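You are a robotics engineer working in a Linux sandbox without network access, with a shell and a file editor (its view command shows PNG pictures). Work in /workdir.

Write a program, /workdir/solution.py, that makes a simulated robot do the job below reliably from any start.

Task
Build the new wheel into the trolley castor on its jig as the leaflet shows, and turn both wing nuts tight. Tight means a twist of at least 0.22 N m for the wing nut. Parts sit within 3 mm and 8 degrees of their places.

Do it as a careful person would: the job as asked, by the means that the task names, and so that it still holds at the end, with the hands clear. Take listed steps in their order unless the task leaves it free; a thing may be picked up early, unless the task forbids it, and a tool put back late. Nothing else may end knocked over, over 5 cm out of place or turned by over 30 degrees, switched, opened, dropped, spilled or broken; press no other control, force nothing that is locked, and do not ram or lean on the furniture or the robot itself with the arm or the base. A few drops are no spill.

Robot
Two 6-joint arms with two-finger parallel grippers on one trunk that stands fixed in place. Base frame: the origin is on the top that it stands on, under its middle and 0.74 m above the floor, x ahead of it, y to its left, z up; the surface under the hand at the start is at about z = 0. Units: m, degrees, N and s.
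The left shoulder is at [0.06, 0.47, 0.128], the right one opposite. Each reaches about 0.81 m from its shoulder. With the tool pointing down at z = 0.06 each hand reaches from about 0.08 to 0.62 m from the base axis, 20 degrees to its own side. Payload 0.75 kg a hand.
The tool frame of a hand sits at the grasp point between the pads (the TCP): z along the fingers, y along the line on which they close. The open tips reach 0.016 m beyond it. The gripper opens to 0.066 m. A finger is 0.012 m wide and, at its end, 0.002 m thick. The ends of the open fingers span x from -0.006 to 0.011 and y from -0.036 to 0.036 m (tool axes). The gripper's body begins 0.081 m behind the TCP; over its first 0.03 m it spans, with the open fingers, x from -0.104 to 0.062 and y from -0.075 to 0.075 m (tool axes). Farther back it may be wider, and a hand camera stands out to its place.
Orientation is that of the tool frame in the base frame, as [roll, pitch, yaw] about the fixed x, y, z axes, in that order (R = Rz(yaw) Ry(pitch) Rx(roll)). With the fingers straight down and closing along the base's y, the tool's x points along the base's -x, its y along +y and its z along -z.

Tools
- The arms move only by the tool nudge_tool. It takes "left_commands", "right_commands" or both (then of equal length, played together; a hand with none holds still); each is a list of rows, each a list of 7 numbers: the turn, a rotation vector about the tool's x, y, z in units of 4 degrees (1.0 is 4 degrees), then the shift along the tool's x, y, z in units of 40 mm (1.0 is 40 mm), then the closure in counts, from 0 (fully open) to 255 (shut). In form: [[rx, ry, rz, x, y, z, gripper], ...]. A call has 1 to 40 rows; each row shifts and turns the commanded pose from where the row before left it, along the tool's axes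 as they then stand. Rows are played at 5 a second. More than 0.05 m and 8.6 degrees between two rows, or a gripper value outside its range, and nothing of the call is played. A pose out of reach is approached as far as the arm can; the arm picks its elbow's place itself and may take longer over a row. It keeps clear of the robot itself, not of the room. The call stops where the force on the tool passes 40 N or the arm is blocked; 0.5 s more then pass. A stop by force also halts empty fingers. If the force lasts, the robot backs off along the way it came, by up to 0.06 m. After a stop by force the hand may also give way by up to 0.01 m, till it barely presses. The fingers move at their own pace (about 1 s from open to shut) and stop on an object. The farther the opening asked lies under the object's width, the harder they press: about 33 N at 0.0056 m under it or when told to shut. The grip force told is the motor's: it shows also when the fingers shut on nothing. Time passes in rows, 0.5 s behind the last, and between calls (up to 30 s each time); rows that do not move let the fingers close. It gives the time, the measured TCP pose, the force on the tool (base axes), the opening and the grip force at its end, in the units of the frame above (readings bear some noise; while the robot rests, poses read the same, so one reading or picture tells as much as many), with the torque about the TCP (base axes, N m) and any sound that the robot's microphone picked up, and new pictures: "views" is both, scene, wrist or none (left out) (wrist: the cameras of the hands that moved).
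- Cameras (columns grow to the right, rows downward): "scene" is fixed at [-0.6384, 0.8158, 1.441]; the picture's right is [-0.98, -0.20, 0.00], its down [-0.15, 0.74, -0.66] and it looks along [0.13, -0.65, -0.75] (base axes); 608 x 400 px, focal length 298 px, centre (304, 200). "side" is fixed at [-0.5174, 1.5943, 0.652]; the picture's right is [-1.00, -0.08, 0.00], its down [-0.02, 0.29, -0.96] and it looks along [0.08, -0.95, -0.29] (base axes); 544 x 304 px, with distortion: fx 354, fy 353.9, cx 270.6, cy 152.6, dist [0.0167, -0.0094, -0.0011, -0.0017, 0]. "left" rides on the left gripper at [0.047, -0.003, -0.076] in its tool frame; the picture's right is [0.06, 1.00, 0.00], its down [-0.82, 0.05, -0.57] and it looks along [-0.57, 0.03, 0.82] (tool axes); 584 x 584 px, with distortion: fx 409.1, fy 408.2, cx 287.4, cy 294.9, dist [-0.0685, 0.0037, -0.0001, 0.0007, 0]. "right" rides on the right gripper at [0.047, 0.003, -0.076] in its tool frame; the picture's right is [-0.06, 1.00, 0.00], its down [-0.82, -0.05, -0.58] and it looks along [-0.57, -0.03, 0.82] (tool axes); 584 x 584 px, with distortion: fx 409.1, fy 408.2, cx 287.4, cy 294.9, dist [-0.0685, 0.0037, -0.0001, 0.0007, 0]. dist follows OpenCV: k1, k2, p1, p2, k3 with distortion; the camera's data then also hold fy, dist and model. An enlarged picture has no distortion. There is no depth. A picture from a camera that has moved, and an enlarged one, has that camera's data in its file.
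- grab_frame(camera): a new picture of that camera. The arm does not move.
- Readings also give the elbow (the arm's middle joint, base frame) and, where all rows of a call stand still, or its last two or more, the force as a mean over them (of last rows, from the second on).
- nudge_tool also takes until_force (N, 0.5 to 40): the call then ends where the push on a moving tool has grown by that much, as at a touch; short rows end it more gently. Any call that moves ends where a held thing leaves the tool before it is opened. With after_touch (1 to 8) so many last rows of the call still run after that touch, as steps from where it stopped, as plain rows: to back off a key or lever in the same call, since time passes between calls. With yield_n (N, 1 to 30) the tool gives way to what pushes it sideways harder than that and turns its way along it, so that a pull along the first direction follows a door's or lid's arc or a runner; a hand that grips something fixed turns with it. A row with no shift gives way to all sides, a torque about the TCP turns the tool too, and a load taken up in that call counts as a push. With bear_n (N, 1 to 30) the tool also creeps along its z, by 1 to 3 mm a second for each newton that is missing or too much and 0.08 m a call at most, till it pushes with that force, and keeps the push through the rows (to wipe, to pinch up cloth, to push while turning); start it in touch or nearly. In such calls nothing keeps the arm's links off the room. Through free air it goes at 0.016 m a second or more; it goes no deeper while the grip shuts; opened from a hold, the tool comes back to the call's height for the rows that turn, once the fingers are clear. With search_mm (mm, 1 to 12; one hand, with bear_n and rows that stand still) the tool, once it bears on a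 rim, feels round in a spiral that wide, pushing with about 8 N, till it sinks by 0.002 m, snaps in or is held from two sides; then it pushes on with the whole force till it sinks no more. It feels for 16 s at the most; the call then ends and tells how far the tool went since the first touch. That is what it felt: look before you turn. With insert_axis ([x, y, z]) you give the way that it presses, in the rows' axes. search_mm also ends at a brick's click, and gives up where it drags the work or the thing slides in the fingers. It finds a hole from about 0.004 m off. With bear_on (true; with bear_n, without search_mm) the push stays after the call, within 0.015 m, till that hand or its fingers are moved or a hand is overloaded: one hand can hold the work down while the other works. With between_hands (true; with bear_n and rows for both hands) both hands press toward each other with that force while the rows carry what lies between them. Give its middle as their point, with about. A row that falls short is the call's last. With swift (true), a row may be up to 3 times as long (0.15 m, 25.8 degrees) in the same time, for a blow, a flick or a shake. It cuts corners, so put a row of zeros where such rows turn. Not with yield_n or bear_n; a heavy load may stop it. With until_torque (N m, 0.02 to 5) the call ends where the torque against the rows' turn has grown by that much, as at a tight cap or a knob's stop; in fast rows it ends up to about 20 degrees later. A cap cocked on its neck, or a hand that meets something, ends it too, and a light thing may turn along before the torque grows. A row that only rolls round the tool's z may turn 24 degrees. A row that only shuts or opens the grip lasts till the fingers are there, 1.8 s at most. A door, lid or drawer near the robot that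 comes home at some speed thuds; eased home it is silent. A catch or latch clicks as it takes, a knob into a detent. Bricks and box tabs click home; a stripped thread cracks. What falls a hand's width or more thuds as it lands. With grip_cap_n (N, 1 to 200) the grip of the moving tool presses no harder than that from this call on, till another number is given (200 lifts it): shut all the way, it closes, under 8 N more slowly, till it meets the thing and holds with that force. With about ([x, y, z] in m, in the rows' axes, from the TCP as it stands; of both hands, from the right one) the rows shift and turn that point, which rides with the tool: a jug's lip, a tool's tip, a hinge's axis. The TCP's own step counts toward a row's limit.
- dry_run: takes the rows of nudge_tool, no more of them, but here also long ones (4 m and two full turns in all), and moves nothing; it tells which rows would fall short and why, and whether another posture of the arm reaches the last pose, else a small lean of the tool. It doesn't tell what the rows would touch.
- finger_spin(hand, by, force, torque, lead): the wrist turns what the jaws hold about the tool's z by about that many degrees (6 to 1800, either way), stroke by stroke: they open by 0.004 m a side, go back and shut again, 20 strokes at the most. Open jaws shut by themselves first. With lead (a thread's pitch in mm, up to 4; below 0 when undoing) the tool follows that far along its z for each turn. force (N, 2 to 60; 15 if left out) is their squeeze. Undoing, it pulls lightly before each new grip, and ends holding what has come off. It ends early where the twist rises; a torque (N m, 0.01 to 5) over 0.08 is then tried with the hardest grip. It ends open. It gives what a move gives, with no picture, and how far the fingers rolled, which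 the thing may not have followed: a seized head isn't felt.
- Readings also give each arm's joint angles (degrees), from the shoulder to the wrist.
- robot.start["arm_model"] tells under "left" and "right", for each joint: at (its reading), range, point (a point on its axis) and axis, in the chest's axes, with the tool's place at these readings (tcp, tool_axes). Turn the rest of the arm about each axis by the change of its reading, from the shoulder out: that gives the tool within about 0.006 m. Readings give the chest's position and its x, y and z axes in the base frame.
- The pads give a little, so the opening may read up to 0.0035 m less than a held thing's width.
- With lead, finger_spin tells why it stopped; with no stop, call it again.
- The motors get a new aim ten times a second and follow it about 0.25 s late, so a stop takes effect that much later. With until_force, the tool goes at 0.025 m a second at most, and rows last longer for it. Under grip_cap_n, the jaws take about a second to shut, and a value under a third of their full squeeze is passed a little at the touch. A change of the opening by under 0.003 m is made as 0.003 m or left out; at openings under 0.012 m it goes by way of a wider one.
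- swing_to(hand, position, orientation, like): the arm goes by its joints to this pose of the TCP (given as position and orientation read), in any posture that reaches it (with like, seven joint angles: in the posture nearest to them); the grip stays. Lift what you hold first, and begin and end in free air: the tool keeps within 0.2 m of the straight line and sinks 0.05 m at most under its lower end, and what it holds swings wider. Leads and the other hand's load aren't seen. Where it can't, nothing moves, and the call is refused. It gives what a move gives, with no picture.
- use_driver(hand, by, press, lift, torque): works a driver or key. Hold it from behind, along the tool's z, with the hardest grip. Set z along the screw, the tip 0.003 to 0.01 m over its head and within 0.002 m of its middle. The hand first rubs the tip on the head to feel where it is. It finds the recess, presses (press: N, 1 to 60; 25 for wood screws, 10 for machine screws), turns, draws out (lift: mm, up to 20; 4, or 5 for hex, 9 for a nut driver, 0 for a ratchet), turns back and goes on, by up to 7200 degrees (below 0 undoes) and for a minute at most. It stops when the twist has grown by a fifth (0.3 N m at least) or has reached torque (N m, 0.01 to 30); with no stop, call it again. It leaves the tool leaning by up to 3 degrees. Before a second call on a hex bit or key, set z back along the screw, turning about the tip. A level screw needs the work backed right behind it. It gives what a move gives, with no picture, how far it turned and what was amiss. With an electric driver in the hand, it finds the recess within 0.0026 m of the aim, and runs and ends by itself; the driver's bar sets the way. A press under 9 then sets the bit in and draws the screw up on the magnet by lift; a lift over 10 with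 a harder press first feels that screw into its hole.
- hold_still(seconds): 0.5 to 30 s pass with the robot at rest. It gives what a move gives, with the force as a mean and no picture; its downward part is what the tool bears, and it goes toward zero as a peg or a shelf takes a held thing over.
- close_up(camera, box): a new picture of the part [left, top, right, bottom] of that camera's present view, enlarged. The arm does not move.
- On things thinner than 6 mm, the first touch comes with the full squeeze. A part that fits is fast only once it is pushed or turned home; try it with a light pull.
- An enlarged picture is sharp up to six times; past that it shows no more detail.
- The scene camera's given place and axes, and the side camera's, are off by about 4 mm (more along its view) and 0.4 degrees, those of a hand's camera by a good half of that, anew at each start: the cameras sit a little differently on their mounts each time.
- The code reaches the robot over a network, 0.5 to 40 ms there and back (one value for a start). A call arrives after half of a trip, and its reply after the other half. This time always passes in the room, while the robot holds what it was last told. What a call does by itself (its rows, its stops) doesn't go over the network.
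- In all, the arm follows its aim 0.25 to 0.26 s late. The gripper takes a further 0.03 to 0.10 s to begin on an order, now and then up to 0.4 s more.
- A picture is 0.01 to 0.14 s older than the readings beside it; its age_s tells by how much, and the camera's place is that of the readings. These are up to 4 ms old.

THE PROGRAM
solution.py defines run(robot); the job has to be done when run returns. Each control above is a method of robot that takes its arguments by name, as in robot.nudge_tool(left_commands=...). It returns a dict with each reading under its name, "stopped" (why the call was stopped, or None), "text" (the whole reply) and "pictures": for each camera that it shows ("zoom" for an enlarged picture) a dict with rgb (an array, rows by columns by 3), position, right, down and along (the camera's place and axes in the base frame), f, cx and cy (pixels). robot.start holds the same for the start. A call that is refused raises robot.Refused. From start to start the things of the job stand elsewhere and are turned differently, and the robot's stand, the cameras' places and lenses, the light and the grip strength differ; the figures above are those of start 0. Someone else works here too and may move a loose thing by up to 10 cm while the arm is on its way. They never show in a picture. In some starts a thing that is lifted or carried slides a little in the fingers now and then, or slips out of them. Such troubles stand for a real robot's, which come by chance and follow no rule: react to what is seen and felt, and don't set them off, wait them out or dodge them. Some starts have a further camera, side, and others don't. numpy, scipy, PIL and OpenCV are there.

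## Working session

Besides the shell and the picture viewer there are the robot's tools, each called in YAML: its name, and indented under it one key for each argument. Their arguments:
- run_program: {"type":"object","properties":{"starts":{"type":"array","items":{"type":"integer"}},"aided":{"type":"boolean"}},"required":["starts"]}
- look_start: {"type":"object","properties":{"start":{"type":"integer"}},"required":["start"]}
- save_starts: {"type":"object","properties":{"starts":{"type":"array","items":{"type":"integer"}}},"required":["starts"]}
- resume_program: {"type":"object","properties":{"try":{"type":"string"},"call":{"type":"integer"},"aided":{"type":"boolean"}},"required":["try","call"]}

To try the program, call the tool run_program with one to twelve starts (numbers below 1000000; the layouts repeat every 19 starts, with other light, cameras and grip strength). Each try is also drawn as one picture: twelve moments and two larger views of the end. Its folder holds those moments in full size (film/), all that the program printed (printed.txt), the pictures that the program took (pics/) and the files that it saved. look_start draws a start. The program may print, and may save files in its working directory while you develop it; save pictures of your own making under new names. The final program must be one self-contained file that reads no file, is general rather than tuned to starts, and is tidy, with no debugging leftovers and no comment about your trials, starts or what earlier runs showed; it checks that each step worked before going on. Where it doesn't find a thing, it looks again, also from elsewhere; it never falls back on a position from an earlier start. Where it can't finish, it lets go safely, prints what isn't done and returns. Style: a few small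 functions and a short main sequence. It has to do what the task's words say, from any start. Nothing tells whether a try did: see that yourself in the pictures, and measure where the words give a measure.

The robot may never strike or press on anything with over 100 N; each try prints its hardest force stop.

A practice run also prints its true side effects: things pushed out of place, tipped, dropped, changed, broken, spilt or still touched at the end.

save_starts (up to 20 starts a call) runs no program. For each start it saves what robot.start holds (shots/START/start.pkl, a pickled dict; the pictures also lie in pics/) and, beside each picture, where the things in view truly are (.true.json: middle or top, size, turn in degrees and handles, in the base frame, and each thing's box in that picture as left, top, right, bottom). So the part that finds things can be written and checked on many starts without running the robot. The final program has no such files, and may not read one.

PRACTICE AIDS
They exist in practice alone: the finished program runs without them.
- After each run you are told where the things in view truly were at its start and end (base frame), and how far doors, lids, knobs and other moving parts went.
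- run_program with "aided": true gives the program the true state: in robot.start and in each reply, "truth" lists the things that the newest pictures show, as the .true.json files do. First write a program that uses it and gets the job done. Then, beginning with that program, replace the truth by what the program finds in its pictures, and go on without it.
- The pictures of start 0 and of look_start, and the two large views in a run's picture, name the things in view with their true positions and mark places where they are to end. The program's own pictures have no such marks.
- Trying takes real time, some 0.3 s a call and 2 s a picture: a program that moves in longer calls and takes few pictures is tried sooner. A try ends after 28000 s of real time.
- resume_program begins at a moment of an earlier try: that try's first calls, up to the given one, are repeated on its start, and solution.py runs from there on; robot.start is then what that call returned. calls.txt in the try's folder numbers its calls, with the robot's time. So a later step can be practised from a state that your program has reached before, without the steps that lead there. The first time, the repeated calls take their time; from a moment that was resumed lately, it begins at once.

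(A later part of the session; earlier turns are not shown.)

View /workdir/pics/a.png

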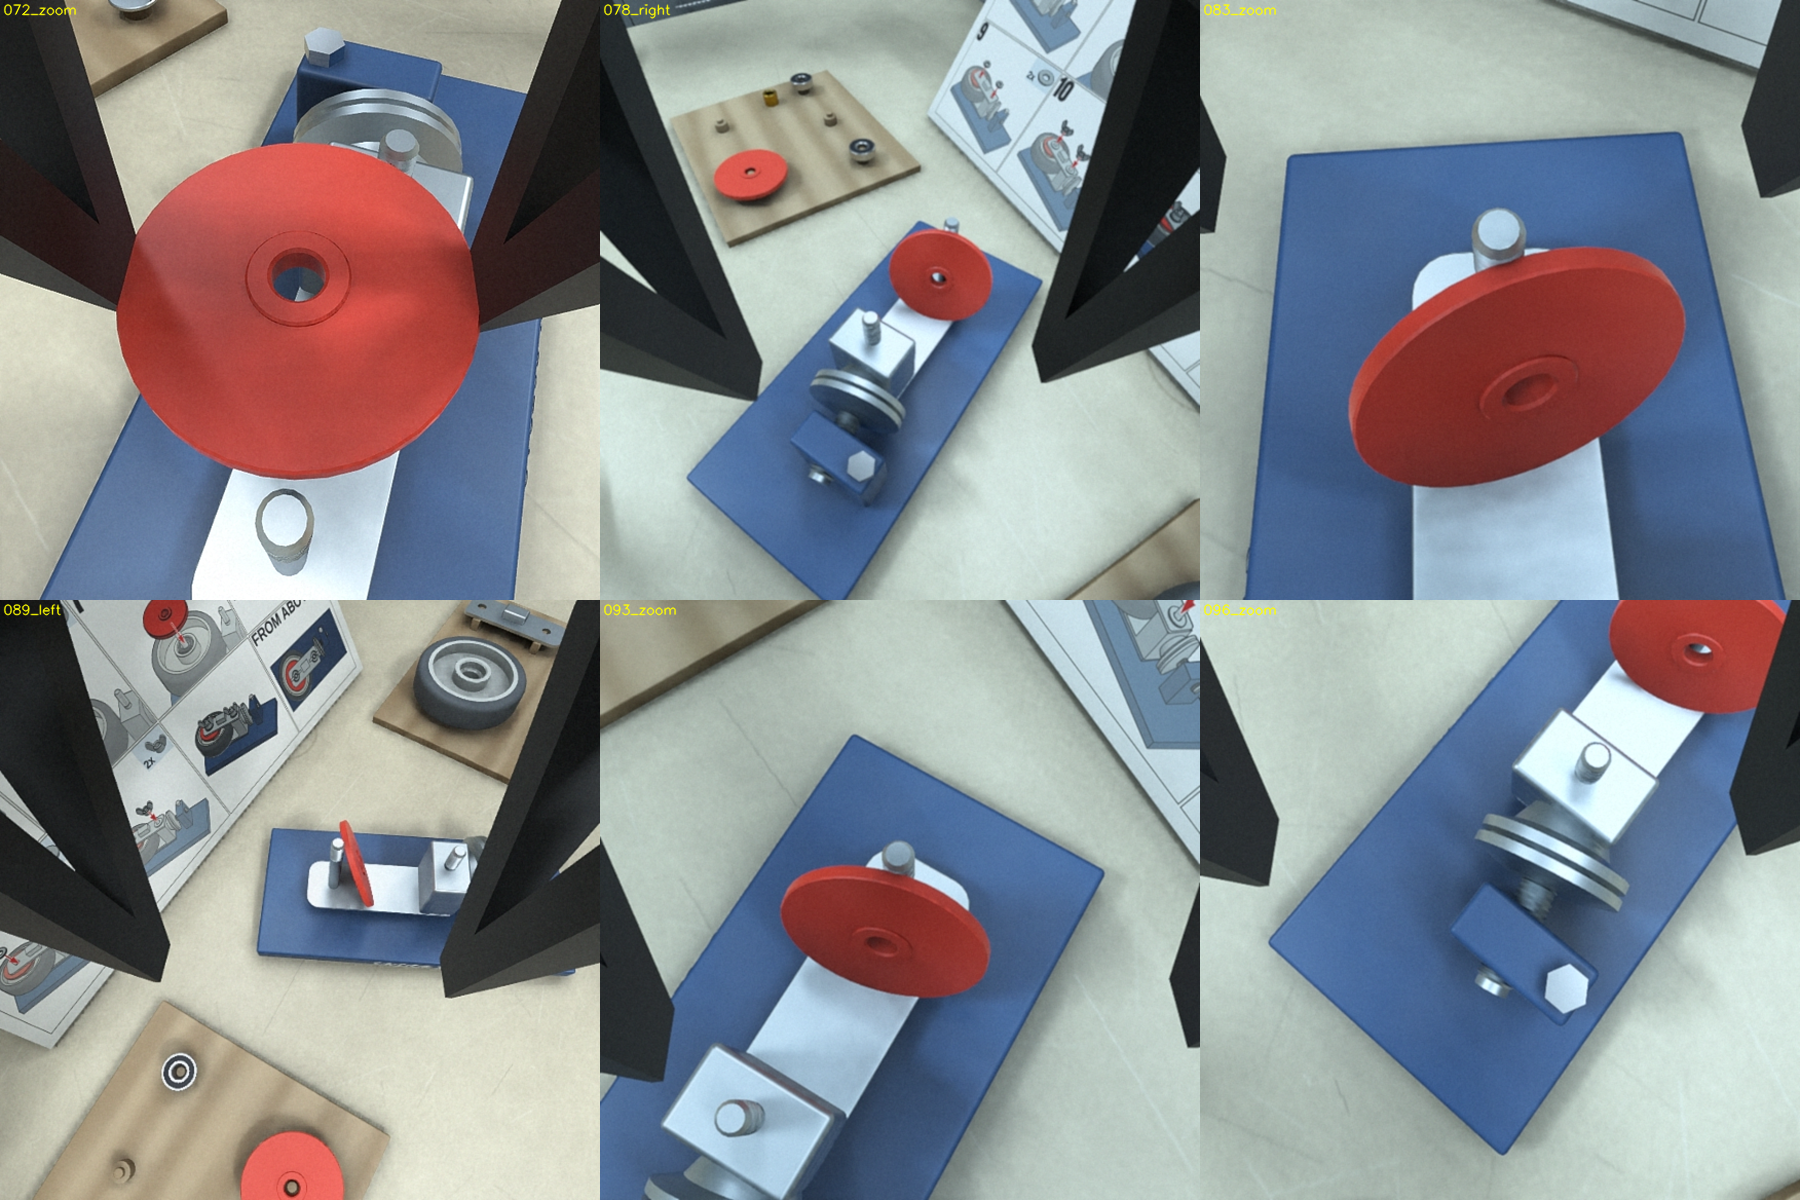

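```bash
cd /workdir && cat src/10_base.py src/20_view.py src/30_jig.py
```

```text
from itertools import chain, product

import cv2
import numpy as np
from scipy.optimize import least_squares
from scipy.spatial.transform import Rotation

MM = 0.001
X, Y, UP = np.eye(3)
DOWN = np.diag([-1.0, 1.0, -1.0])


# ---------------------------------------------------------------- geometry

def turn(vector):
    """Rotation matrix of a rotation vector."""
    return cv2.Rodrigues(np.asarray(vector, float))[0]


def turn_of(matrix):
    """Rotation vector of a rotation matrix."""
    return Rotation.from_matrix(matrix).as_rotvec()


def about(axis, degrees):
    return turn(np.radians(degrees) * axis)


def unit(v):
    return v / np.maximum(np.linalg.norm(v, axis=-1, keepdims=True), 1e-12)


def norm(v):
    return float(np.linalg.norm(v))


def heading(v):
    return float(np.degrees(np.arctan2(v[1], v[0])))


def wrap(degrees, period=360.0):
    return (degrees + period / 2) % period - period / 2


def align(a, b):
    """The least rotation that takes direction a to direction b."""
    axis = np.cross(a, b)
    return turn(unit(axis) * np.arctan2(norm(axis), a @ b))


class Pose:
    """A rigid transform; called with points, it carries them along."""

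    def __init__(self, R=np.eye(3), t=(0, 0, 0)):
        self.R, self.t = np.array(R, float), np.array(t, float)

    def __call__(self, points):
        return np.asarray(points) @ self.R.T + self.t

    def __matmul__(self, other):
        return Pose(self.R @ other.R, self(other.t))

    def inverse(self):
        return Pose(self.R.T, -self.t @ self.R)

    def moved(self, shift):
        return Pose(self.R, self.t + shift)

    def nudged(self, step):
        return Pose(turn(step[3:]) @ self.R, self.t + step[:3])

    def step_to(self, other):
        return np.r_[other.t - self.t, turn_of(other.R @ self.R.T)]

    @property
    def axis(self):
        return self.R[:, 2]

    @property
    def yaw(self):
        return heading(self.R[:, 0])

    @property
    def tilt(self):
        return float(np.degrees(np.arccos(np.clip(self.R[2, 2], -1, 1))))


def flat_pose(position, yaw=0.0):
    return Pose(about(UP, yaw), position)


def squared_up(matrix):
    u, _, v = np.linalg.svd(np.array(matrix, float))
    return u @ v


# ---------------------------------------------------------------- pictures

# Two convex bodies that cover a finger and its carriage (mm, tool axes, y from the pad outward).
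FINGER_BODIES = (
    [(9.5, 0, 15.7), (-0.9, 0, 15.7), (9.5, 2, 15.7), (-25, 6, -50), (22, 30, -50), (22, 1, -50)],
    [(32, 2, -50), (32, 50, -50), (20, 2, -62), (20, 50, -62), (0, 3, -50)])


class View:
    """A picture, freed of distortion, and the pose of its camera.

    `warmth` and `green` tell how much a pixel's colour differs from `neutral`, that of the table.
    """

    def __init__(self, picture, camera, neutral=(0.0, 0.0)):
        rgb = picture["rgb"]
        self.camera = camera
        self.focal = np.array([picture["f"], picture.get("fy", picture["f"])])
        self.centre = np.array([picture["cx"], picture["cy"]], float)
        if "dist" in picture:
            K = np.array([[self.focal[0], 0, self.centre[0]], [0, self.focal[1], self.centre[1]], [0, 0, 1]])
            rgb = cv2.undistort(rgb, K, np.array(picture["dist"], float))
        self.rgb = cv2.GaussianBlur(rgb.astype(np.float32), (0, 0), 0.8)
        self.tone = np.sqrt(self.rgb / max(np.percentile(self.rgb, 80), 40) + 0.03)
        red, green, blue = np.log(self.rgb + 6).transpose(2, 0, 1)
        self.warmth, self.green = red - blue - float(neutral[0]), green - (red + blue) / 2 - float(neutral[1])
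        self.free = np.zeros(rgb.shape[:2], np.uint8)
        self.free[3:-3, 3:-3] = 1

    def pixels(self, points):
        local = (np.asarray(points) - self.camera.t) @ self.camera.R
        return local[..., :2] / np.maximum(local[..., 2:], 0.005) * self.focal + self.centre

    def rays(self, pixels):
        flat = (np.asarray(pixels, float) - self.centre) / self.focal
        return np.concatenate([flat, np.ones(flat.shape[:-1] + (1,))], -1) @ self.camera.R.T

    def on_plane(self, pixels, z):
        rays = self.rays(pixels)
        return self.camera.t + rays * (z - self.camera.t[2]) / np.minimum(rays[..., 2:], -1e-3)

    def scale(self, point):
        """Pixels per metre at a point."""
        return self.focal[0] / max((point - self.camera.t) @ self.camera.axis, 0.02)

    def hide(self, points, margin=1.0 * MM):
        """Leave out what the convex body round these points covers."""
        hull = cv2.convexHull(np.clip(self.pixels(points), -2e4, 2e4).round().astype(np.int32))
        cv2.fillConvexPoly(self.free, hull, 0)
        cv2.polylines(self.free, [hull], True, 0, int(2 * margin * self.scale(points[0])) + 2)

    def hide_fingers(self, tool, opening):
        for side in (-1, 1):
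            for body in FINGER_BODIES:
                self.hide(tool((np.array(body) * MM + [0, opening / 2, 0]) * [1, side, 1]))

    def sample(self, image, pixels):
        pixels = np.asarray(pixels, np.float32)
        return cv2.remap(image, pixels[..., 0], pixels[..., 1], cv2.INTER_LINEAR)

    def shows(self, points):
        return self.sample(self.free, self.pixels(points).reshape(-1, 1, 2))[:, 0] > 0


def plan_grid(centre, half, step):
    """Points of a level square round a centre: rows go along x, columns along y."""
    ticks = np.arange(-round(half / step), round(half / step) + 1) * step
    return np.stack(np.meshgrid(ticks, ticks, [0.0], indexing="ij"), -1)[:, :, 0] + centre


# ---------------------------------------------------------------- outlines and their fit
# An outline is a function of the eye's place in a thing's own frame. It returns the edges seen
# from there as rows of point and tangent, in mm.

def line(a, b, count=None):
    a, b = np.array(a, float), np.array(b, float)
    count = count or max(3, round(norm(b - a) / 3))
    points = a + (b - a) * (np.arange(count)[:, None] + 0.5) / count
    return np.hstack([points, np.tile(unit(b - a), (count, 1))])


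def circle(radius, z, x=0.0, count=None, facing=None, span=360.0):
    """A level circle, or that arc of it which faces a direction."""
    count = count or int(np.clip(radius * 5, 24, 72) * span / 360) + 1
    angles = np.radians((np.arange(count) + 0.5) / count * span - span / 2 + (0 if facing is None else heading(facing)))
    c, s, zero = np.cos(angles), np.sin(angles), np.zeros(count)
    return np.stack([x + radius * c, radius * s, z + zero, -s, c, zero], 1)


def flanks(radius, low, high, eye, x=0.0, count=6):
    """The two lines along which an upright cylinder's wall turns out of sight."""
    to_eye = eye[:2] - [x, 0]
    spread = np.degrees(np.arccos(min(radius / norm(to_eye), 0.9)))
    feet = [radius * about(UP, heading(to_eye) + side * spread)[:, 0] + [x, 0, 0] for side in (-1, 1)]
    return np.vstack([line(foot + low * UP, foot + high * UP, count) for foot in feet])


def slab(corners, low, high, eye):
    """The level part of the silhouette of an upright prism; its corners go anticlockwise."""
    edges = []
    for a, b in zip(corners, np.roll(corners, -1, 0)):
        faces_eye = (b[1] - a[1]) * (eye[0] - a[0]) - (b[0] - a[0]) * (eye[1] - a[1]) > 0
        z = low if faces_eye else high
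        edges.append(line([*a, z], [*b, z])[1:-1])
    return np.vstack(edges)


def rectangle(x0, x1, half_width):
    return np.array([(x0, -half_width), (x1, -half_width), (x1, half_width), (x0, half_width)], float)


def edge_offsets(view, pixels, normals, reach, image=None):
    """Along each normal: where the best edge lies, and how strong it is.

    With an image of one channel, only edges count at which that channel falls along the normal.
    """
    steps = np.arange(-np.ceil(reach) - 2, np.ceil(reach) + 2.1, 0.5)
    scan = pixels[:, None] + steps[:, None] * normals[:, None]
    across = normals[:, None, ::-1] * [1.2, -1.2]
    profile = sum(view.sample(view.tone if image is None else image, scan + k * across) for k in (-1, 0, 1)) / 3
    slope = profile[:, :-4] - profile[:, 4:]
    if image is None:
        slope = np.linalg.norm(slope, axis=2)
    before, middle, after = slope[:, :-2], slope[:, 1:-1], slope[:, 2:]
    steps = steps[3:-3]
    peaks = (middle >= before) & (middle > after) & (view.sample(view.free, scan[:, 3:-3]) > 0)
    merit = np.where(peaks, np.sqrt(np.maximum(middle, 0)) * (1 - 0.6 * (steps / (reach + 1)) ** 2), 0)
    best = np.arange(len(pixels)), merit.argmax(1)
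    bend = np.minimum(before[best] - 2 * middle[best] + after[best], -1e-6)
    return steps[best[1]] + 0.25 * (before[best] - after[best]) / bend, middle[best] * (merit[best] > 0)


def match_edges(view, outline, pose, reach, image=None):
    """The outline's points in sight, their normals in the picture, and the edges found there."""
    edges = outline(pose.inverse()(view.camera.t) / MM) * MM
    edges = edges[view.shows(pose(edges[:, :3]))]
    if len(edges) == 0:
        return np.zeros((0, 3)), np.zeros((0, 2)), np.zeros((0, 2)), np.zeros(0), np.zeros(0)
    pixels = view.pixels(pose(edges[:, :3]))
    normals = unit(view.pixels(pose(edges[:, :3] + 0.1 * edges[:, 3:])) - pixels)[:, ::-1] * [-1, 1]
    offsets, strength = edge_offsets(view, pixels, normals, reach, image)
    return edges[:, :3], normals, pixels + offsets[:, None] * normals, offsets, strength


def fit(view, outline, pose, reaches, doubt, image=None):
    """Move a pose till its outline lies on the edges that a view shows.

    reaches: how far to look for edges in each round (mm). doubt: how far off the given pose may
    be, as three shifts (mm) and three turns (degrees). The result also carries `support`, the
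    share of the outline in sight that lies on an edge, and `seen`, the number of such points.
    """
    first, prior = pose, np.diag(1 / (np.array(doubt) * ([MM] * 3 + [np.pi / 180] * 3)) ** 2)
    for reach in reaches:
        pixels = max(reach * MM * view.scale(pose.t), 1.5)
        points, normals, found, _, strength = match_edges(view, outline, pose, pixels, image)
        width = max(pixels / 3, 0.5)
        for _ in range(4):
            placed = pose(points)
            miss = ((found - view.pixels(placed)) * normals).sum(1)
            by_shift = np.stack([((view.pixels(placed + 1e-5 * axis) - view.pixels(placed)) * normals).sum(1)
                                 for axis in np.eye(3)], 1) / 1e-5
            jacobian = np.hstack([by_shift, np.cross(placed - pose.t, by_shift)])
            weight = np.clip(strength / 0.06 - 0.3, 0, 1) / (1 + (miss / width) ** 2) / (2 * width) ** 2
            information = jacobian.T @ (weight[:, None] * jacobian)
            gradient = prior @ pose.step_to(first) + jacobian.T @ (weight * miss)
            pose = pose.nudged(np.linalg.solve(prior + information, gradient))
    near = max(0.2 * MM * view.scale(pose.t), 0.8)
    _, _, _, offsets, strength = match_edges(view, outline, pose, 2 * near, image)
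    pose.seen = int(np.sum((np.abs(offsets) < near) & (strength > 0.03)))
    pose.support, pose.information = pose.seen / max(len(offsets), 12), information
    return pose


def match(view, outline, poses, half, step):
    """Shift each pose level by up to `half` to where its outline fits best; the best `score` comes first."""
    centre = np.mean([pose.t for pose in poses], 0)
    stencils = []
    for pose in poses:
        edges = outline(pose.inverse()(view.camera.t) / MM) * MM
        points, ahead = (view.on_plane(view.pixels(pose(edges[:, :3] + k * edges[:, 3:])), centre[2]) for k in (0, 0.1))
        stencils.append((np.round((points - centre)[:, :2] / step).astype(int), unit((ahead - points)[:, :2])))
    rim, size = max(np.abs(cells).max() for cells, _ in stencils), 2 * round(half / step) + 1
    pixels = view.pixels(plan_grid(centre, (size // 2 + rim) * step, step))
    spread = 0.5 * step * view.scale(centre)
    plan = view.sample(cv2.GaussianBlur(view.tone, (0, 0), spread) if spread > 0.8 else view.tone, pixels)
    gx, gy = (cv2.Sobel(plan, cv2.CV_32F, 1 - axis, axis) / 8 for axis in (1, 0))
    power = (gx * gx + gy * gy).sum(2) + 0.012 ** 2
    free = cv2.erode(view.sample(view.free, pixels), np.ones((3, 3)))
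    across, slant = (gy * gy - gx * gx).sum(2) / power * free, (-2 * gx * gy).sum(2) / power * free
    found = []
    for pose, (cells, tangents) in zip(poses, stencils):
        score = np.zeros((size, size), np.float32)
        for (i, j), (c, s) in zip(cells + rim, tangents.tolist()):
            score += (c * c - s * s) * across[i:i + size, j:j + size] + 2 * c * s * slant[i:i + size, j:j + size]
        at = np.unravel_index(score.argmax(), score.shape)
        found.append(pose.moved(np.r_[np.array(at) - size // 2, 0] * step))
        found[-1].score = score[at] / len(cells)
    return sorted(found, key=lambda pose: -pose.score)


# ---------------------------------------------------------------- the jig

AXLE, STUD, TIP = -60.0, 10.0, 82.0     # the two pins' places along the jig, and their height (mm)

# Blocks that cover the jig with its fork, and the side plate once it is on: x from and to, y from and to, top (mm).
JIG_BLOCKS = [(-110, 110, -50, 50, 12), (-78, 22, -18, 18, 24), (0, 22, -18, 18, 62), (22, 42, -12, 31, 62),
              (42, 68, -3, 37, 56), (52, 64, 25, 37, 62)] + [(x - 4, x + 4, -4, 4, TIP) for x in (AXLE, STUD)]
PLATE_BLOCKS = [(-78, 23, -18, 18, 65.5), (-36, -14, -8, 8, 74)]


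def on_jig(x, z, yaw=0.0):
    """A level pose over the jig's middle line, in the jig's frame (mm)."""
    return flat_pose((x * MM, 0, z * MM), yaw)


def jig_base(eye):
    return slab(rectangle(-109.7, 109.7, 49.7), 0.3, 12.0, eye)


def jig_outline(eye):
    edges = [jig_base(eye), circle(3, TIP, AXLE), circle(3, TIP, STUD)]
    edges.append(line((-69, -17.8, 22.2 if eye[1] < -18 else 24), (-20, -17.8, 22.2 if eye[1] < -18 else 24)))
    edges.append(line((-69, 17.8, 22.2 if eye[1] > 18 else 24), (-20, 17.8, 22.2 if eye[1] > 18 else 24)))
    if np.hypot(eye[0] - AXLE, eye[1]) > 40:
        edges.append(flanks(3.87, 40, 64, eye, AXLE))
    return np.vstack(edges)


def blueness(view):
    return np.clip(-view.warmth, 0.15, 0.6) * 1.6


def jig_guess(view):
    """Where a blue slab of the jig's size lies best in the view."""
    step = 4 * MM
    grid = plan_grid(np.array([0.25, view.camera.t[1], 12 * MM]), 0.32, step)
    pixels = view.pixels(grid)
    blue = view.sample(view.free * ((view.warmth < -0.42) * 2 - 1).astype(np.float32), pixels)
    spots = plan_grid(np.zeros(3), 0.14, step) / MM
    best = (0, None)
    for yaw in range(0, 180, 4):
        x, y, _ = np.abs(spots @ about(UP, yaw)).transpose(2, 0, 1)
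        beyond = np.maximum(x - 110, y - 50)
        pattern = (beyond < -2) * ((y > 22) | (x > 85)) * 1.0 - 0.7 * (beyond > 4) * (beyond < 20)
        score = cv2.filter2D(blue, -1, pattern.astype(np.float32), borderType=cv2.BORDER_CONSTANT)
        at = np.unravel_index(score.argmax(), score.shape)
        if score[at] > best[0]:
            best = (score[at], flat_pose(grid[at] * [1, 1, 0], yaw))
    return best[1]


def fit_jig(view, pose):
    pose = fit(view, jig_base, pose, (14, 9, 5, 2.5), (20, 20, 10, 5, 5, 10), blueness(view))
    return fit(view, jig_outline, pose, (2.5, 1.5, 0.8, 0.5), (8, 8, 5, 3, 3, 3))
```

```bash
cd /workdir && cat src/40_arm.py; cat dev/hook.py
```

```text
# ---------------------------------------------------------------- the arms

OPENING = 66.0 * MM
PAD = np.array([2.0, 0.0, 12.0]) * MM     # the middle of the pads' ends, in the tool frame
FINGER_END = 15.7 * MM


class Trouble(Exception):
    """A step did not work, but can be tried again."""


class InTheWay(Trouble):
    """The robot's own body bars a move."""


class Stuck(Exception):
    """The job cannot be finished."""


def finger_outline(opening):
    """The edges of both fingers, each with the finger on the same hand of its tangent."""
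    edges = [((8.4, 0, 15.7), (-2.0, 0, 15.7), 8), ((-2.0, 0, 15.7), (-18.6, 4.6, -30), 24),
             ((13.0, 13.1, -10), (7.9, 2.1, 15.7), 20)]
    rows = []
    for side in (-1, 1):
        for a, b, count in edges:
            ends = [(np.array(end) + [0, opening / MM / 2, 0]) * [1, side, 1] for end in (a, b)]
            rows.append(line(*ends[::side], count + 2)[1:-1])
    return lambda eye: np.vstack(rows)


def picture_camera(picture):
    axes = np.stack([picture["right"], picture["down"], picture["along"]], 1)
    return Pose(squared_up(axes), picture["position"])


class Arm:
    """One arm. Its poses are true ones: the joints' offsets and friction are allowed for here."""

    JOINTS = [0, 1, 3, 4, 5, 6]
    SOFTNESS = np.radians(1) / np.array([5.4, 5.4, 4.3, 2.2, 2.2, 0.3])     # a joint's give per N m

    def __init__(self, robot, name):
        self.robot, self.name = robot, name
        start = robot.start
        model, chest = start["arm_model"][name], np.array(start["chest position"])
        self.home_angles = np.radians(model["at"])[self.JOINTS]
        self.limits = np.radians(model["range"])[self.JOINTS]
        self.points = np.array(model["point"])[self.JOINTS] + chest
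        self.axes = unit(np.array(model["axis"])[self.JOINTS])
        self.home = Pose(squared_up(np.transpose(model["tool_axes"])), model["tcp"] + chest)
        self.shoulder = self.points[1]
        self.side = np.sign(self.shoulder[1])
        self.offsets = np.zeros(6)      # true joint angles less read ones
        self.lag = np.zeros(6)          # commanded joint angles less read ones
        self.closure = 0.0
        self.neutral = np.zeros(2)
        self.read(start)
        # The camera's pose in the tool frame: as it is known from the fingers alone, and as it is known best.
        self.first_mount = self.mount = self.tool.inverse() @ picture_camera(start["pictures"][name])

    # kinematics

    def chain(self, angles):
        """The tool's pose and its Jacobian."""
        R, t, points, axes = np.eye(3), np.zeros(3), [], []
        for point, axis, angle in zip(self.points, self.axes, angles - self.home_angles):
            points.append(R @ point + t)
            axes.append(R @ axis)
            R = R @ turn(axis * angle)
            t = points[-1] - R @ point
        pose = Pose(R, t) @ self.home
        return pose, np.vstack([np.cross(axes, pose.t - points).T, np.transpose(axes)])

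    def solve(self, pose, angles):
        """The joint angles near the given ones for a pose, and by how much they miss it."""
        for _ in range(30):
            reached, jacobian = self.chain(angles)
            miss = reached.step_to(pose)
            if norm(miss) < 1e-5:
                break
            step = np.linalg.solve(jacobian.T @ jacobian + 1e-5 * np.eye(6), jacobian.T @ miss)
            angles = angles + step * min(1, 0.4 / np.abs(step).max())
        return angles, norm(miss)

    def posture(self, pose, care=1.0):
        """The read joint angles for a true pose, or None where it is not within reach, by margins scaled by `care`."""
        outward = pose.t - 0.2 * pose.axis - self.shoulder
        if norm(outward) > 0.598:
            return None
        angles = np.radians([-self.side * heading(outward), 10, 80, 0, 85, 0])
        across = self.chain(angles)[0].R.T @ pose.R[:, 0]
        angles[5] = np.radians(heading(across)) * np.sign(self.axes[5] @ self.home.axis)
        angles, miss = self.solve(pose, angles)
        angles = np.radians(wrap(np.degrees(angles - self.offsets)))
        margin = care * np.radians([5, 4, 10, 70, 4, 4])
        inside = np.all(angles > self.limits[:, 0] + margin) and np.all(angles < self.limits[:, 1] - margin)
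        return angles if miss < 1e-3 and inside and angles[4] > 0.1 + 0.15 * care else None

    def read(self, reply):
        self.reply = reply
        rotation = Rotation.from_euler("xyz", reply[f"{self.name}_orientation"], degrees=True).as_matrix()
        angles = np.radians(reply[f"{self.name}_joint angles"])[self.JOINTS]
        self.angles = self.solve(Pose(rotation, reply[f"{self.name}_position"]), angles)[0]
        self.opening = reply[f"{self.name}_grip_width"]
        self.force = np.array(reply[f"{self.name}_contact_force"])
        self.torque = np.array(reply[f"{self.name}_wrist_torque"])

    @property
    def tool(self):
        return self.chain(self.angles + self.offsets)[0]

    @property
    def wrist(self):
        """The last joint's angle; it grows as the tool turns about its z."""
        return float(np.degrees(self.angles[5]) * np.sign(self.axes[5] @ self.home.axis))

    @property
    def holding(self):
        return self.closure > 250 and self.opening > 5 * MM

    def distance(self, point):
        return norm((point - self.shoulder)[:2])

    # motion

    def play(self, angles):
        """How far each joint's command has to lead for the joint to move at all."""
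        return np.radians([0.15, 1.5 * self.distance(self.chain(angles)[0].t), 0.28, 0.1, 0.08, 0.03])

    def rows(self, path):
        """The rows that lead from the first of these joint angles through the others."""
        poses = [self.chain(angles)[0] for angles in path]
        steps = [a.inverse() @ b for a, b in zip(poses, poses[1:])]
        return [np.r_[np.degrees(turn_of(step.R)) / 4, step.t / 0.04, self.closure].tolist() for step in steps]

    def follow(self, path):
        """Lead the joints through these read angles, a row for each."""
        origin, before, lag = self.angles, self.angles, self.lag
        commands = [before + lag]
        for angles in path:
            play = self.play(angles)
            lag = np.clip(lag + 20 * (angles - before), -play, play)
            commands.append(angles + lag)
            before = angles
        self.send(self.rows(commands))
        moved = self.angles - origin
        trailing = (np.abs(moved) > play + 0.003) & (len(path) < 3)
        lag = np.where(trailing, np.sign(moved) * play, np.clip(before + lag - self.angles, -play, play))
        self.lag = 0 * lag if self.reply["stopped"] else lag

    def send(self, rows, **options):
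        rows = [[float(value) for value in row] for row in rows]
        self.read(self.robot.nudge_tool(**{f"{self.name}_commands": rows}, views="none", **options))
        if self.reply["stopped"]:  # dev
            note("STOPPED", why=self.reply["stopped"])  # dev

    def glide(self, pose, pace=30 * MM):
        """Go straight to a pose, by `pace` a row at the most. Tells whether nothing stopped the arm."""
        goal, start = self.posture(pose, 0.4), self.tool
        if goal is None:
            raise Trouble(f"the {self.name} arm cannot reach {pose.t.round(3)}")
        origin, swing = self.angles, np.degrees(np.abs(goal - self.angles))
        degrees = max(swing[0] + swing[5], swing[1:5].sum() / 2, swing[3:5].sum())
        count = max(norm(pose.t - start.t) / pace, degrees / 6)
        if count > 3:
            shares = np.linspace(0, 1, int(np.ceil(count * 1.3)) + 2)[1:]
            shares = shares - 0.3 * np.sin(2 * np.pi * shares) / (2 * np.pi)
        else:
            shares = np.linspace(0, 1, int(np.ceil(count + 1e-6)) + 1)[1:]
        path = []
        for share in shares:
            between = origin + share * (goal - origin) + self.offsets
            target = Pose(self.chain(between)[0].R, start.t + share * (pose.t - start.t))
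            path.append(self.solve(target, between)[0] - self.offsets)
        for first in range(0, len(path), 40):
            piece = path[first:first + 40]
            self.follow(piece)
            if self.reply["stopped"]:
                return False
            short = norm(self.chain(piece[-1])[0].t - self.chain(self.angles)[0].t)
            if "would meet" in self.reply["text"] and short > 8 * MM:
                raise InTheWay(f"the {self.name} arm would meet the robot")
        return True

    def raised(self, pose, point, rise):
        """The pose from which `settle` comes down by `rise` to a pose."""
        out = (pose(point) - self.shoulder) * [1, 1, 0]
        R = turn(0.75 * rise * np.cross(out, UP) / (out @ out)) @ pose.R
        return Pose(R, pose(point) + rise * UP - R @ point)

    def settle(self, pose, point=PAD, across=0.5 * MM, guided=-np.inf, stride=2.5 * MM, patience=3):
        """Bring a point of the tool over its place in a pose and down to it. Returns how far above it stays.

        Only the shoulder lowers it and only light joints steer it, so that a touch does not push it aside.
        It waits to be centred before it sinks to the height `guided`, and below that it is no longer steered.
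        It gives up after `patience` strides without headway, where it presses hard, or where it is stopped.
        """
        stalls = rounds = 0
        while True:
            tool, jacobian = self.chain(self.angles + self.offsets)
            miss = np.r_[pose(point) - tool(point), tool.step_to(pose)[3:]]
            high, aside, over = -miss[2], norm(miss[:2]), tool(point)[2] - guided
            steered = over > 0
            there = high < 0.7 * MM or stalls >= patience
            sinking = not there and not (steered and over < 9 * MM and aside > across + over / 20 and rounds < 6)
            rounds += not sinking
            note("settle", miss=miss, force=self.force)  # dev
            if there and (not steered or aside < across or rounds > 3) or self.force[2] > 17:
                return high
            miss *= (0.65 if aside < MM else 0.85) * steered
            miss[2] = -min(high, stride) * sinking
            jacobian[:3] += np.cross(jacobian[3:].T, tool.R @ point).T
            joints = [3, 4, 5] + [1] * bool(sinking) + [0] * bool(abs(miss[3:] @ jacobian[3:, 3]) > 0.009)
            weights = np.array([1, 1, 1 if sinking else 0, 0.01, 0.01, 0.01])
            step = np.zeros(6)
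            step[joints] = np.linalg.lstsq(weights[:, None] * jacobian[:, joints], weights * miss, rcond=None)[0]
            self.follow([self.angles + step * min(1, 0.03 / max(np.abs(step).max(), 1e-9))])
            if self.reply["stopped"]:
                return self.tool(point)[2] - pose(point)[2]
            if sinking:
                stalls = stalls + 1 if self.tool(point)[2] - tool(point)[2] > 0.3 * miss[2] else 0

    def bear(self, pose, force):
        """Aim at a pose, with each joint's command leading by as much as it takes to bear a force there."""
        give = self.SOFTNESS[:, None] * self.chain(self.angles)[1][:3].T
        goal = self.solve(pose, self.angles + self.offsets)[0] - self.offsets
        self.send(self.rows(np.linspace(self.angles - give @ self.force, goal - give @ force, 4)))
        self.lag = np.zeros(6)

    def ease(self):
        """Stop pressing down, without leaving the place."""
        for load in (16, 5):
            if self.force[2] > load + 5:
                self.bear(self.tool, load * UP)

    def spread(self, opening):
        """Let the fingers go to this opening during the next move."""
        self.closure = float(np.clip(255 * (1 - opening / OPENING), 0, 255))

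    def grip(self, opening, **options):
        self.spread(opening)
        self.send([[0] * 6 + [self.closure]], **options)

    # sight

    def view_of(self, picture):
        view = View(picture, self.tool @ self.mount, self.neutral)
        view.hide_fingers(self.tool, self.opening)
        return view

    def look(self):
        return self.view_of(self.robot.grab_frame(camera=self.name)["pictures"][self.name])

    def look_closely(self, point, width):
        """An enlarged picture of what lies within `width` round a point."""
        lens = self.robot.start["pictures"][self.name]
        local = (self.tool @ self.mount).inverse()(point)
        flat, size = local[:2] / local[2], min(lens["rgb"].shape[:2])
        middle = flat * (1 + lens["dist"][0] * (flat @ flat)) * lens["f"] + [lens["cx"], lens["cy"]]
        half = int(np.clip(width * lens["f"] / local[2], size / 6, size - 2) / 2)
        column, row = (int(value) for value in np.clip(middle, half, size - 1 - half))
        box = [column - half, row - half, column + half, row + half]
        return self.view_of(self.robot.close_up(camera=self.name, box=box)["pictures"]["zoom"])

    def find_mount(self):
        """Correct the camera's place on the hand by where it sees the fingers, and its colours by the table."""
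        picture = self.robot.grab_frame(camera=self.name)["pictures"][self.name]
        view = self.view_of(picture)
        spots = plan_grid(self.tool.t * [1, 1, 0] + 0.1 * X, 0.2, 0.01).reshape(-1, 3)
        pixels = view.pixels(spots[view.shows(spots)])[:, None]
        self.neutral += [np.median(view.sample(colour, pixels)) for colour in (view.warmth, view.green)]
        view = View(picture, self.mount)
        darkness = -np.log(view.rgb.max(2) + 25) / 2
        reaches, doubt = (6, 4, 2, 1, 0.5, 0.4), (3, 3, 3, 0.01, 0.01, 0.01)
        fingers = fit(view, finger_outline(self.opening), Pose(), reaches, doubt, darkness)
        if fingers.support > 0.6:
            self.first_mount = self.mount = fingers.inverse() @ self.mount
        return fingers.support > 0.6


# ---- development harness (not part of the final program)
import pickle as _pickle, traceback as _tb, time as _time
_LOG = {'f': None, 'n': 0, 'calls': 0}
def _dump(x):
    if _LOG['f'] is not None:
        _pickle.dump(x, _LOG['f']); _LOG['f'].flush()
def mark(tag, **data):
    _dump(('mark', tag, data))
def _strip(reply):
    r = dict(reply)
    if r.get('pictures'):
        ps = {}
        for k, p in r['pictures'].items():
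            p = dict(p); p['png'] = cv2.imencode('.png', p.pop('rgb'), [cv2.IMWRITE_PNG_COMPRESSION, 1])[1]; ps[k] = p
        r['pictures'] = ps
    return r
class Logged:
    def __init__(self, robot):
        _NOTE['robot'] = self; self._r = robot; self.start = robot.start; self.Refused = robot.Refused; self.last = robot.start
        self.truth = robot.start.get('truth')
        if type(robot).__name__ != 'Replay':
            _LOG['f'] = open('log.pkl', 'wb')
        _dump(('start', None, _strip(robot.start)))
    def __getattr__(self, name):
        def call(**kw):
            try:
                reply = getattr(self._r, name)(**kw)
            except self.Refused as e:
                _dump(('refused', (name, kw), str(e))); raise
            _LOG['calls'] += 1
            _dump(("call", (name, kw), _strip(reply))); self.last = reply if "t" in reply else self.last
            if reply.get('truth'): self.truth = reply['truth']
            return reply
        return call
_NOTE = {'n': 0, 'robot': None, 'save': True}
def note(tag, view=None, kind=None, outline=None, pose=None, **data):
    words = []
    for k, v in data.items():
        if isinstance(v, np.ndarray) and v.shape == (6,) and k != 'angles':
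            v = np.r_[v[:3] * 1e3, np.degrees(v[3:])].round(2).tolist()
        elif isinstance(v, np.ndarray):
            v = (v * (1e3 if np.abs(v).max() < 0.5 and k not in ('force', 'torque') else 1)).round(2).tolist()
        elif isinstance(v, float):
            v = round(v * (1e3 if abs(v) < 0.1 and k not in ('support', 'torque', 'force') else 1), 2)
        words.append(f'{k}={v}')
    if pose is not None:
        words.append(f'at={(pose.t * 1e3).round(1).tolist()} tilt={pose.tilt:.1f} sup={getattr(pose, "support", 0):.2f}/{getattr(pose, "seen", 0)}')
    name = ''
    if view is not None and _NOTE['save']:
        _NOTE['n'] += 1; name = f'n{_NOTE["n"]:03d}_{tag}.jpg'
        im = np.clip(view.rgb[..., ::-1], 0, 255).astype(np.uint8).copy()
        im[cv2.morphologyEx(view.free, cv2.MORPH_GRADIENT, np.ones((2, 2))) > 0] = (255, 0, 255)
        outline = outline or (kind and kind.outline)
        if outline and pose is not None:
            e = outline(pose.inverse()(view.camera.t) / MM) * MM
            for q in view.pixels(pose(e[:, :3])):
                if np.all(np.abs(q) < 3000): cv2.circle(im, tuple(int(round(x * 16)) for x in q), 20, (0, 255, 0), -1, cv2.LINE_AA, 4)
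        cv2.imwrite(name, im)
    r = _NOTE['robot']
    with open('notes.txt', 'a') as f:
        print(f'[{_LOG["calls"]} {r.last["t"] if r else 0:.0f}s {_time.time() - _T0:.0f}] {tag}', kind.name if kind else '', name[:4], *words, file=f)

_T0 = _time.time()
def checkpoint(bench, **extra):
    """Save the program's state so that a resumed try can go on from this call."""
    state = dict(jig=(bench.jig.R, bench.jig.t), built=[(k.name, p.R, p.t) for k, p in bench.built],
                 busy=bench.busy and bench.busy.name, extra=extra, calls=_LOG['calls'],
                 arms=[dict(offsets=a.offsets, lag=a.lag, closure=a.closure, neutral=a.neutral, mount=(a.mount.R, a.mount.t)) for a in bench.arms],
                 start=_strip(bench.robot.start))
    _pickle.dump(state, open(f'state_{_LOG["calls"]}.pkl', 'wb')); note('checkpoint', **{k: v for k, v in extra.items() if isinstance(v, int)})
def restore(robot, path):
    state = _pickle.load(open(path, 'rb')); now = robot.start; start = state['start']
    for p in start['pictures'].values(): p['rgb'] = cv2.imdecode(p['png'], cv2.IMREAD_COLOR)
    robot.start = start; bench = Bench(robot); bench.jig = Pose(*state['jig']); _LOG['calls'] = state['calls']
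    _dump(('origin', None, _strip(start)))
    if 't' not in now: now = robot.hold_still(seconds=0.5)
    robot.last = now
    kinds = {k.name: k for k in (GUARD, BEARING, SPACER, WHEEL, PLATE, WASHER, NUT)}
    bench.built = [(kinds[n], Pose(R, t)) for n, R, t in state['built']]
    for arm, a in zip(bench.arms, state['arms']):
        arm.offsets, arm.lag, arm.closure, arm.neutral, arm.mount = a['offsets'], a['lag'], a['closure'], a['neutral'], Pose(*a['mount'])
        arm.read(now)
        if arm.name == state['busy']: bench.busy = arm
    return bench, state['extra']

def sample(tag, view, kind, **data):
    """Keep the input of a perception step, for tests without the robot."""
    if _LOG['f'] is None: return
    logs = np.log(view.rgb[::50, ::50] + 6)
    neutral = (float(np.mean(logs[..., 0] - logs[..., 2] - view.warmth[::50, ::50])), float(np.mean(logs[..., 1] - (logs[..., 0] + logs[..., 2]) / 2 - view.green[::50, ::50])))
    packed = dict(rgb=cv2.imencode('.png', np.clip(view.rgb, 0, 255).round().astype(np.uint8))[1], free=cv2.imencode('.png', view.free)[1],
                  cam=(view.camera.R, view.camera.t), focal=view.focal, centre=view.centre, neutral=neutral)
    data = {k: (v.R, v.t) if isinstance(v, Pose) else v for k, v in data.items()}
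    with open('samples.pkl', 'ab') as f:
        _pickle.dump(dict(tag=tag, view=packed, kind=kind and kind.name, note=_NOTE['n'] + 1, **data), f)
```

```bash
cd /workdir; cat dev/rp.py; cat dev/build.sh dev/ed.py; cat src/50_calib.py | sed -n 1,140p
```

```text
"""Replay a run with its own solution.py and keep the inputs of the perception steps: cases(run)."""
from dv import *
import core, types
def pack(view): return dict(rgb=cv2.imencode('.png',np.clip(view.rgb,0,255).round().astype(np.uint8))[1],free=cv2.imencode('.png',view.free)[1],cam=(view.camera.R,view.camera.t),focal=view.focal,centre=view.centre,
    neutral=(float(np.mean(np.log(view.rgb[...,0]+6)-np.log(view.rgb[...,2]+6)-view.warmth)),float(np.mean(np.log(view.rgb[...,1]+6)-(np.log(view.rgb[...,0]+6)+np.log(view.rgb[...,2]+6))/2-view.green))))
def unpack(d):
    rgb=cv2.imdecode(d['rgb'],1); blur=cv2.GaussianBlur
    cv2.GaussianBlur=lambda im,*a:im
    try: v=View(dict(rgb=rgb,f=d['focal'][0],fy=d['focal'][1],cx=d['centre'][0],cy=d['centre'][1]),Pose(*d['cam']),d['neutral'])
    finally: cv2.GaussianBlur=blur
    v.free=cv2.imdecode(d['free'],0); return v
KINDS={k.name:k for k in (GUARD,BEARING,SPACER,WHEEL,PLATE,WASHER,NUT)}
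def cases(run):
    path=rundir(run)+'/cases.pkl'
    if os.path.exists(path): return pickle.load(open(path,'rb'))
    m=types.ModuleType('sol'); exec(open(rundir(run)+'/solution.py').read(),m.__dict__); out=[]
    m.note=lambda *a,**k:None; m.checkpoint=lambda *a,**k:None
    fu,rc=m.follow_up,m.recognise
    def follow_up(view,kind,pose,*a,**k):
        out.append(dict(tag='follow',view=pack(view),kind=kind.name,pose=(pose.R,pose.t),run=run)); return fu(view,kind,pose,*a,**k)
    def recognise(view,kind,point,half):
        if view.focal[0]>450: out.append(dict(tag='inspect',view=pack(view),kind=kind.name,point=point,run=run))
        return rc(view,kind,point,half)
    m.follow_up,m.recognise=follow_up,recognise
    import io,contextlib
    with contextlib.redirect_stdout(io.StringIO()):
        try: m.run(Replay(run))
        except EOFError as e: pass
    pickle.dump(out,open(path,'wb')); return out
if __name__=='__main__':
    for r in sys.argv[1:]: print(r,[(c['tag'],c['kind'][:5]) for c in cases(r)])
#!/bin/bash
cd /workdir; cat src/[0-8]*.py | grep -v '  # dev$' > dev/core.py
def rep(path, old, new):
    p='/workdir/src/'+path; s=open(p).read()
    assert s.count(old)==1, (path, s.count(old), old[:60])
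    open(p,'w').write(s.replace(old,new))
def fn(path, name, new):
    """replace a top-level function"""
    import re
    p='/workdir/src/'+path; s=open(p).read()
    a=s.index(f'\ndef {name}(')+1; b=s.find('\n\n\n',a); b=len(s.rstrip()) if b<0 else b
    open(p,'w').write(s[:a]+new.strip('\n')+s[b:])
# ---------------------------------------------------------------- getting one's bearings

SAFE = 0.135        # the height of the tool on its ways


def hand_axes(yaw, pitch=0.0, roll=0.0):
    """Fingers down, with the camera looking toward `yaw`; a positive pitch makes it look steeper."""
    return about(UP, yaw) @ about(Y, pitch) @ about(X, roll) @ DOWN


def viewpoint(arm, point, distance, axes, slant=23.0):
    """The tool's pose from which its camera sees a point at a distance, `slant` off the fingers' line."""
    return Pose(axes, point - axes @ (arm.mount.t + distance * about(Y, -slant)[:, 2]))


def outward(arm, point):
    return heading(point - arm.shoulder)


def lifted(arm, pose, height):
    """The pose at a height or above it, drawn in toward the shoulder as far as that takes."""
    inward = unit((arm.shoulder - pose.t) * [1, 1, 0])
    for care, step in product((1, 0.4), range(0, 60, 4)):
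        above = pose.moved(UP * max(height - pose.t[2], 0) + inward * step * MM)
        if arm.posture(above, care) is not None:
            break
    return above


def go(arm, pose, pace=30 * MM):
    if not arm.glide(pose, pace):
        raise Trouble(f"the {arm.name} arm was {arm.reply['stopped']}")


def rise(arm, height, pace=30 * MM):
    """Lift the hand straight up. After pressing, the first move may only take the load off."""
    here = arm.tool
    for _ in range(3):
        if arm.tool.t[2] < height - 7 * MM:
            go(arm, lifted(arm, here, height), pace)


def stand_off(arm):
    """Take the hand away from trunk and shoulder without turning the wrist."""
    place = np.array([0.2, arm.side * 0.2, max(arm.tool.t[2], SAFE)])
    go(arm, Pose(about(UP, outward(arm, place) - outward(arm, arm.tool.t)) @ arm.tool.R, place))


def travel(arm, pose):
    """Go to a pose over the top of everything, and round the robot where that is in the way."""
    way = arm.tool.step_to(pose)
    if norm(way[:2]) > 12 * MM or norm(way[3:]) > 0.2:
        rise(arm, SAFE)
        try:
            go(arm, lifted(arm, pose, SAFE))
        except InTheWay:
            stand_off(arm)
            go(arm, lifted(arm, pose, SAFE))
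        if pose.t[2] >= SAFE:
            return
    go(arm, pose)


def park(arm):
    place = np.array([0.22, arm.side * 0.40, 0.19])
    travel(arm, Pose(hand_axes(0, 10), place))


def hide_built(view, jig, built):
    for kind, pose in built:
        view.hide(kind.hull(jig @ pose), 2 * MM)


def sight_jig(arm, guess=None, built=()):
    """The jig's pose as this arm's camera sees it now, or None. Without a guess, its ends must differ clearly."""
    def fitted(pose):
        view.free = free.copy()
        hide_built(view, pose, built)
        return fit_jig(view, pose)

    view = arm.look()
    free, rough = view.free, jig_guess(view)
    guesses = [flat_pose(rough.t, rough.yaw + yaw) for yaw in (0, 180)] if rough else []
    if guess:
        guesses = [guess] + [pose for pose in guesses if abs(wrap(pose.yaw - guess.yaw)) < 90]
    best, *others = sorted(map(fitted, guesses), key=lambda pose: -pose.seen) or [None]
    sound = best and best.seen > (60 if built else 90) and best.support > 0.72 and best.tilt < 20
    return best if sound and (guess or best.seen > 1.15 * others[0].seen) else None


def adjust(arms, sightings, jig):
    """Fit the joints' offsets, the cameras' mounts and the jig's place to all sightings of the jig."""
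    doubt = np.r_[np.radians([1.5, 1, 1, 4, 2, 3]), [0.25 * MM] * 3, np.radians([0.2] * 3)]

    def unpack(values):
        bodies = {}
        for arm, own in zip(arms, values[3:].reshape(-1, 12) * doubt):
            bodies[arm] = own[:6], Pose(t=PAD + own[6:9]) @ Pose(turn(own[9:])) @ Pose(t=-PAD) @ arm.first_mount
        return flat_pose(jig.t * [1, 1, 0] + [values[0] * MM, values[1] * MM, 0], jig.yaw + values[2]), bodies

    def misses(values):
        place, bodies = unpack(values)
        rows = [values[3:]]
        for arm, angles, seen, weight in sightings:
            offsets, mount = bodies[arm]
            rows.append(weight @ place.step_to(arm.chain(angles + offsets)[0] @ mount @ seen))
        return np.concatenate(rows)

    values = least_squares(misses, np.zeros(3 + 12 * len(arms))).x
    jig, bodies = unpack(least_squares(misses, values, loss="soft_l1", f_scale=2).x)
    for arm in arms:
        arm.offsets, arm.mount = bodies[arm]
    return jig


def glimpse_jig(arm, y):
    """About where the jig stands, by a look at the table's middle; or None."""
    spot = np.array([0.24, arm.side * y, 0.02])
    travel(arm, lifted(arm, viewpoint(arm, spot, 0.30, hand_axes(outward(arm, spot)), 27), SAFE))
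    return jig_guess(arm.look())


def gauging_poses(arm, jig):
    """Tool poses that show the jig with the joints at angles as unlike as may be."""
    spot = jig([0, 0, 0.02])
    inward = unit((arm.shoulder - spot) * [1, 1, 0])
    for yaw, pitch, roll in ((0, 0, 0), (-60, 5, 0), (0, 0, 15), (60, 5, 0), (130, 5, 0), (0, 0, -15), (0, -10, 0)):
        pose = viewpoint(arm, spot, 0.235, hand_axes(outward(arm, spot) - arm.side * yaw, pitch, roll))
        options = [pose.moved(inward * step) for step in (0, 0.03, 0.06, 0.09)]
        yield from [pose for pose in options if arm.posture(pose) is not None][:1]


def get_bearings(arms):
    """Find the jig, and learn from several views of it where each arm truly is."""
    noise = np.diag(np.r_[[0.25 * MM] * 3, np.radians([0.08] * 3)] ** 2)
    sightings, jig = [], None

    def add_sighting(arm, standpoint):
        travel(arm, standpoint)
        pose = sight_jig(arm, jig)
```

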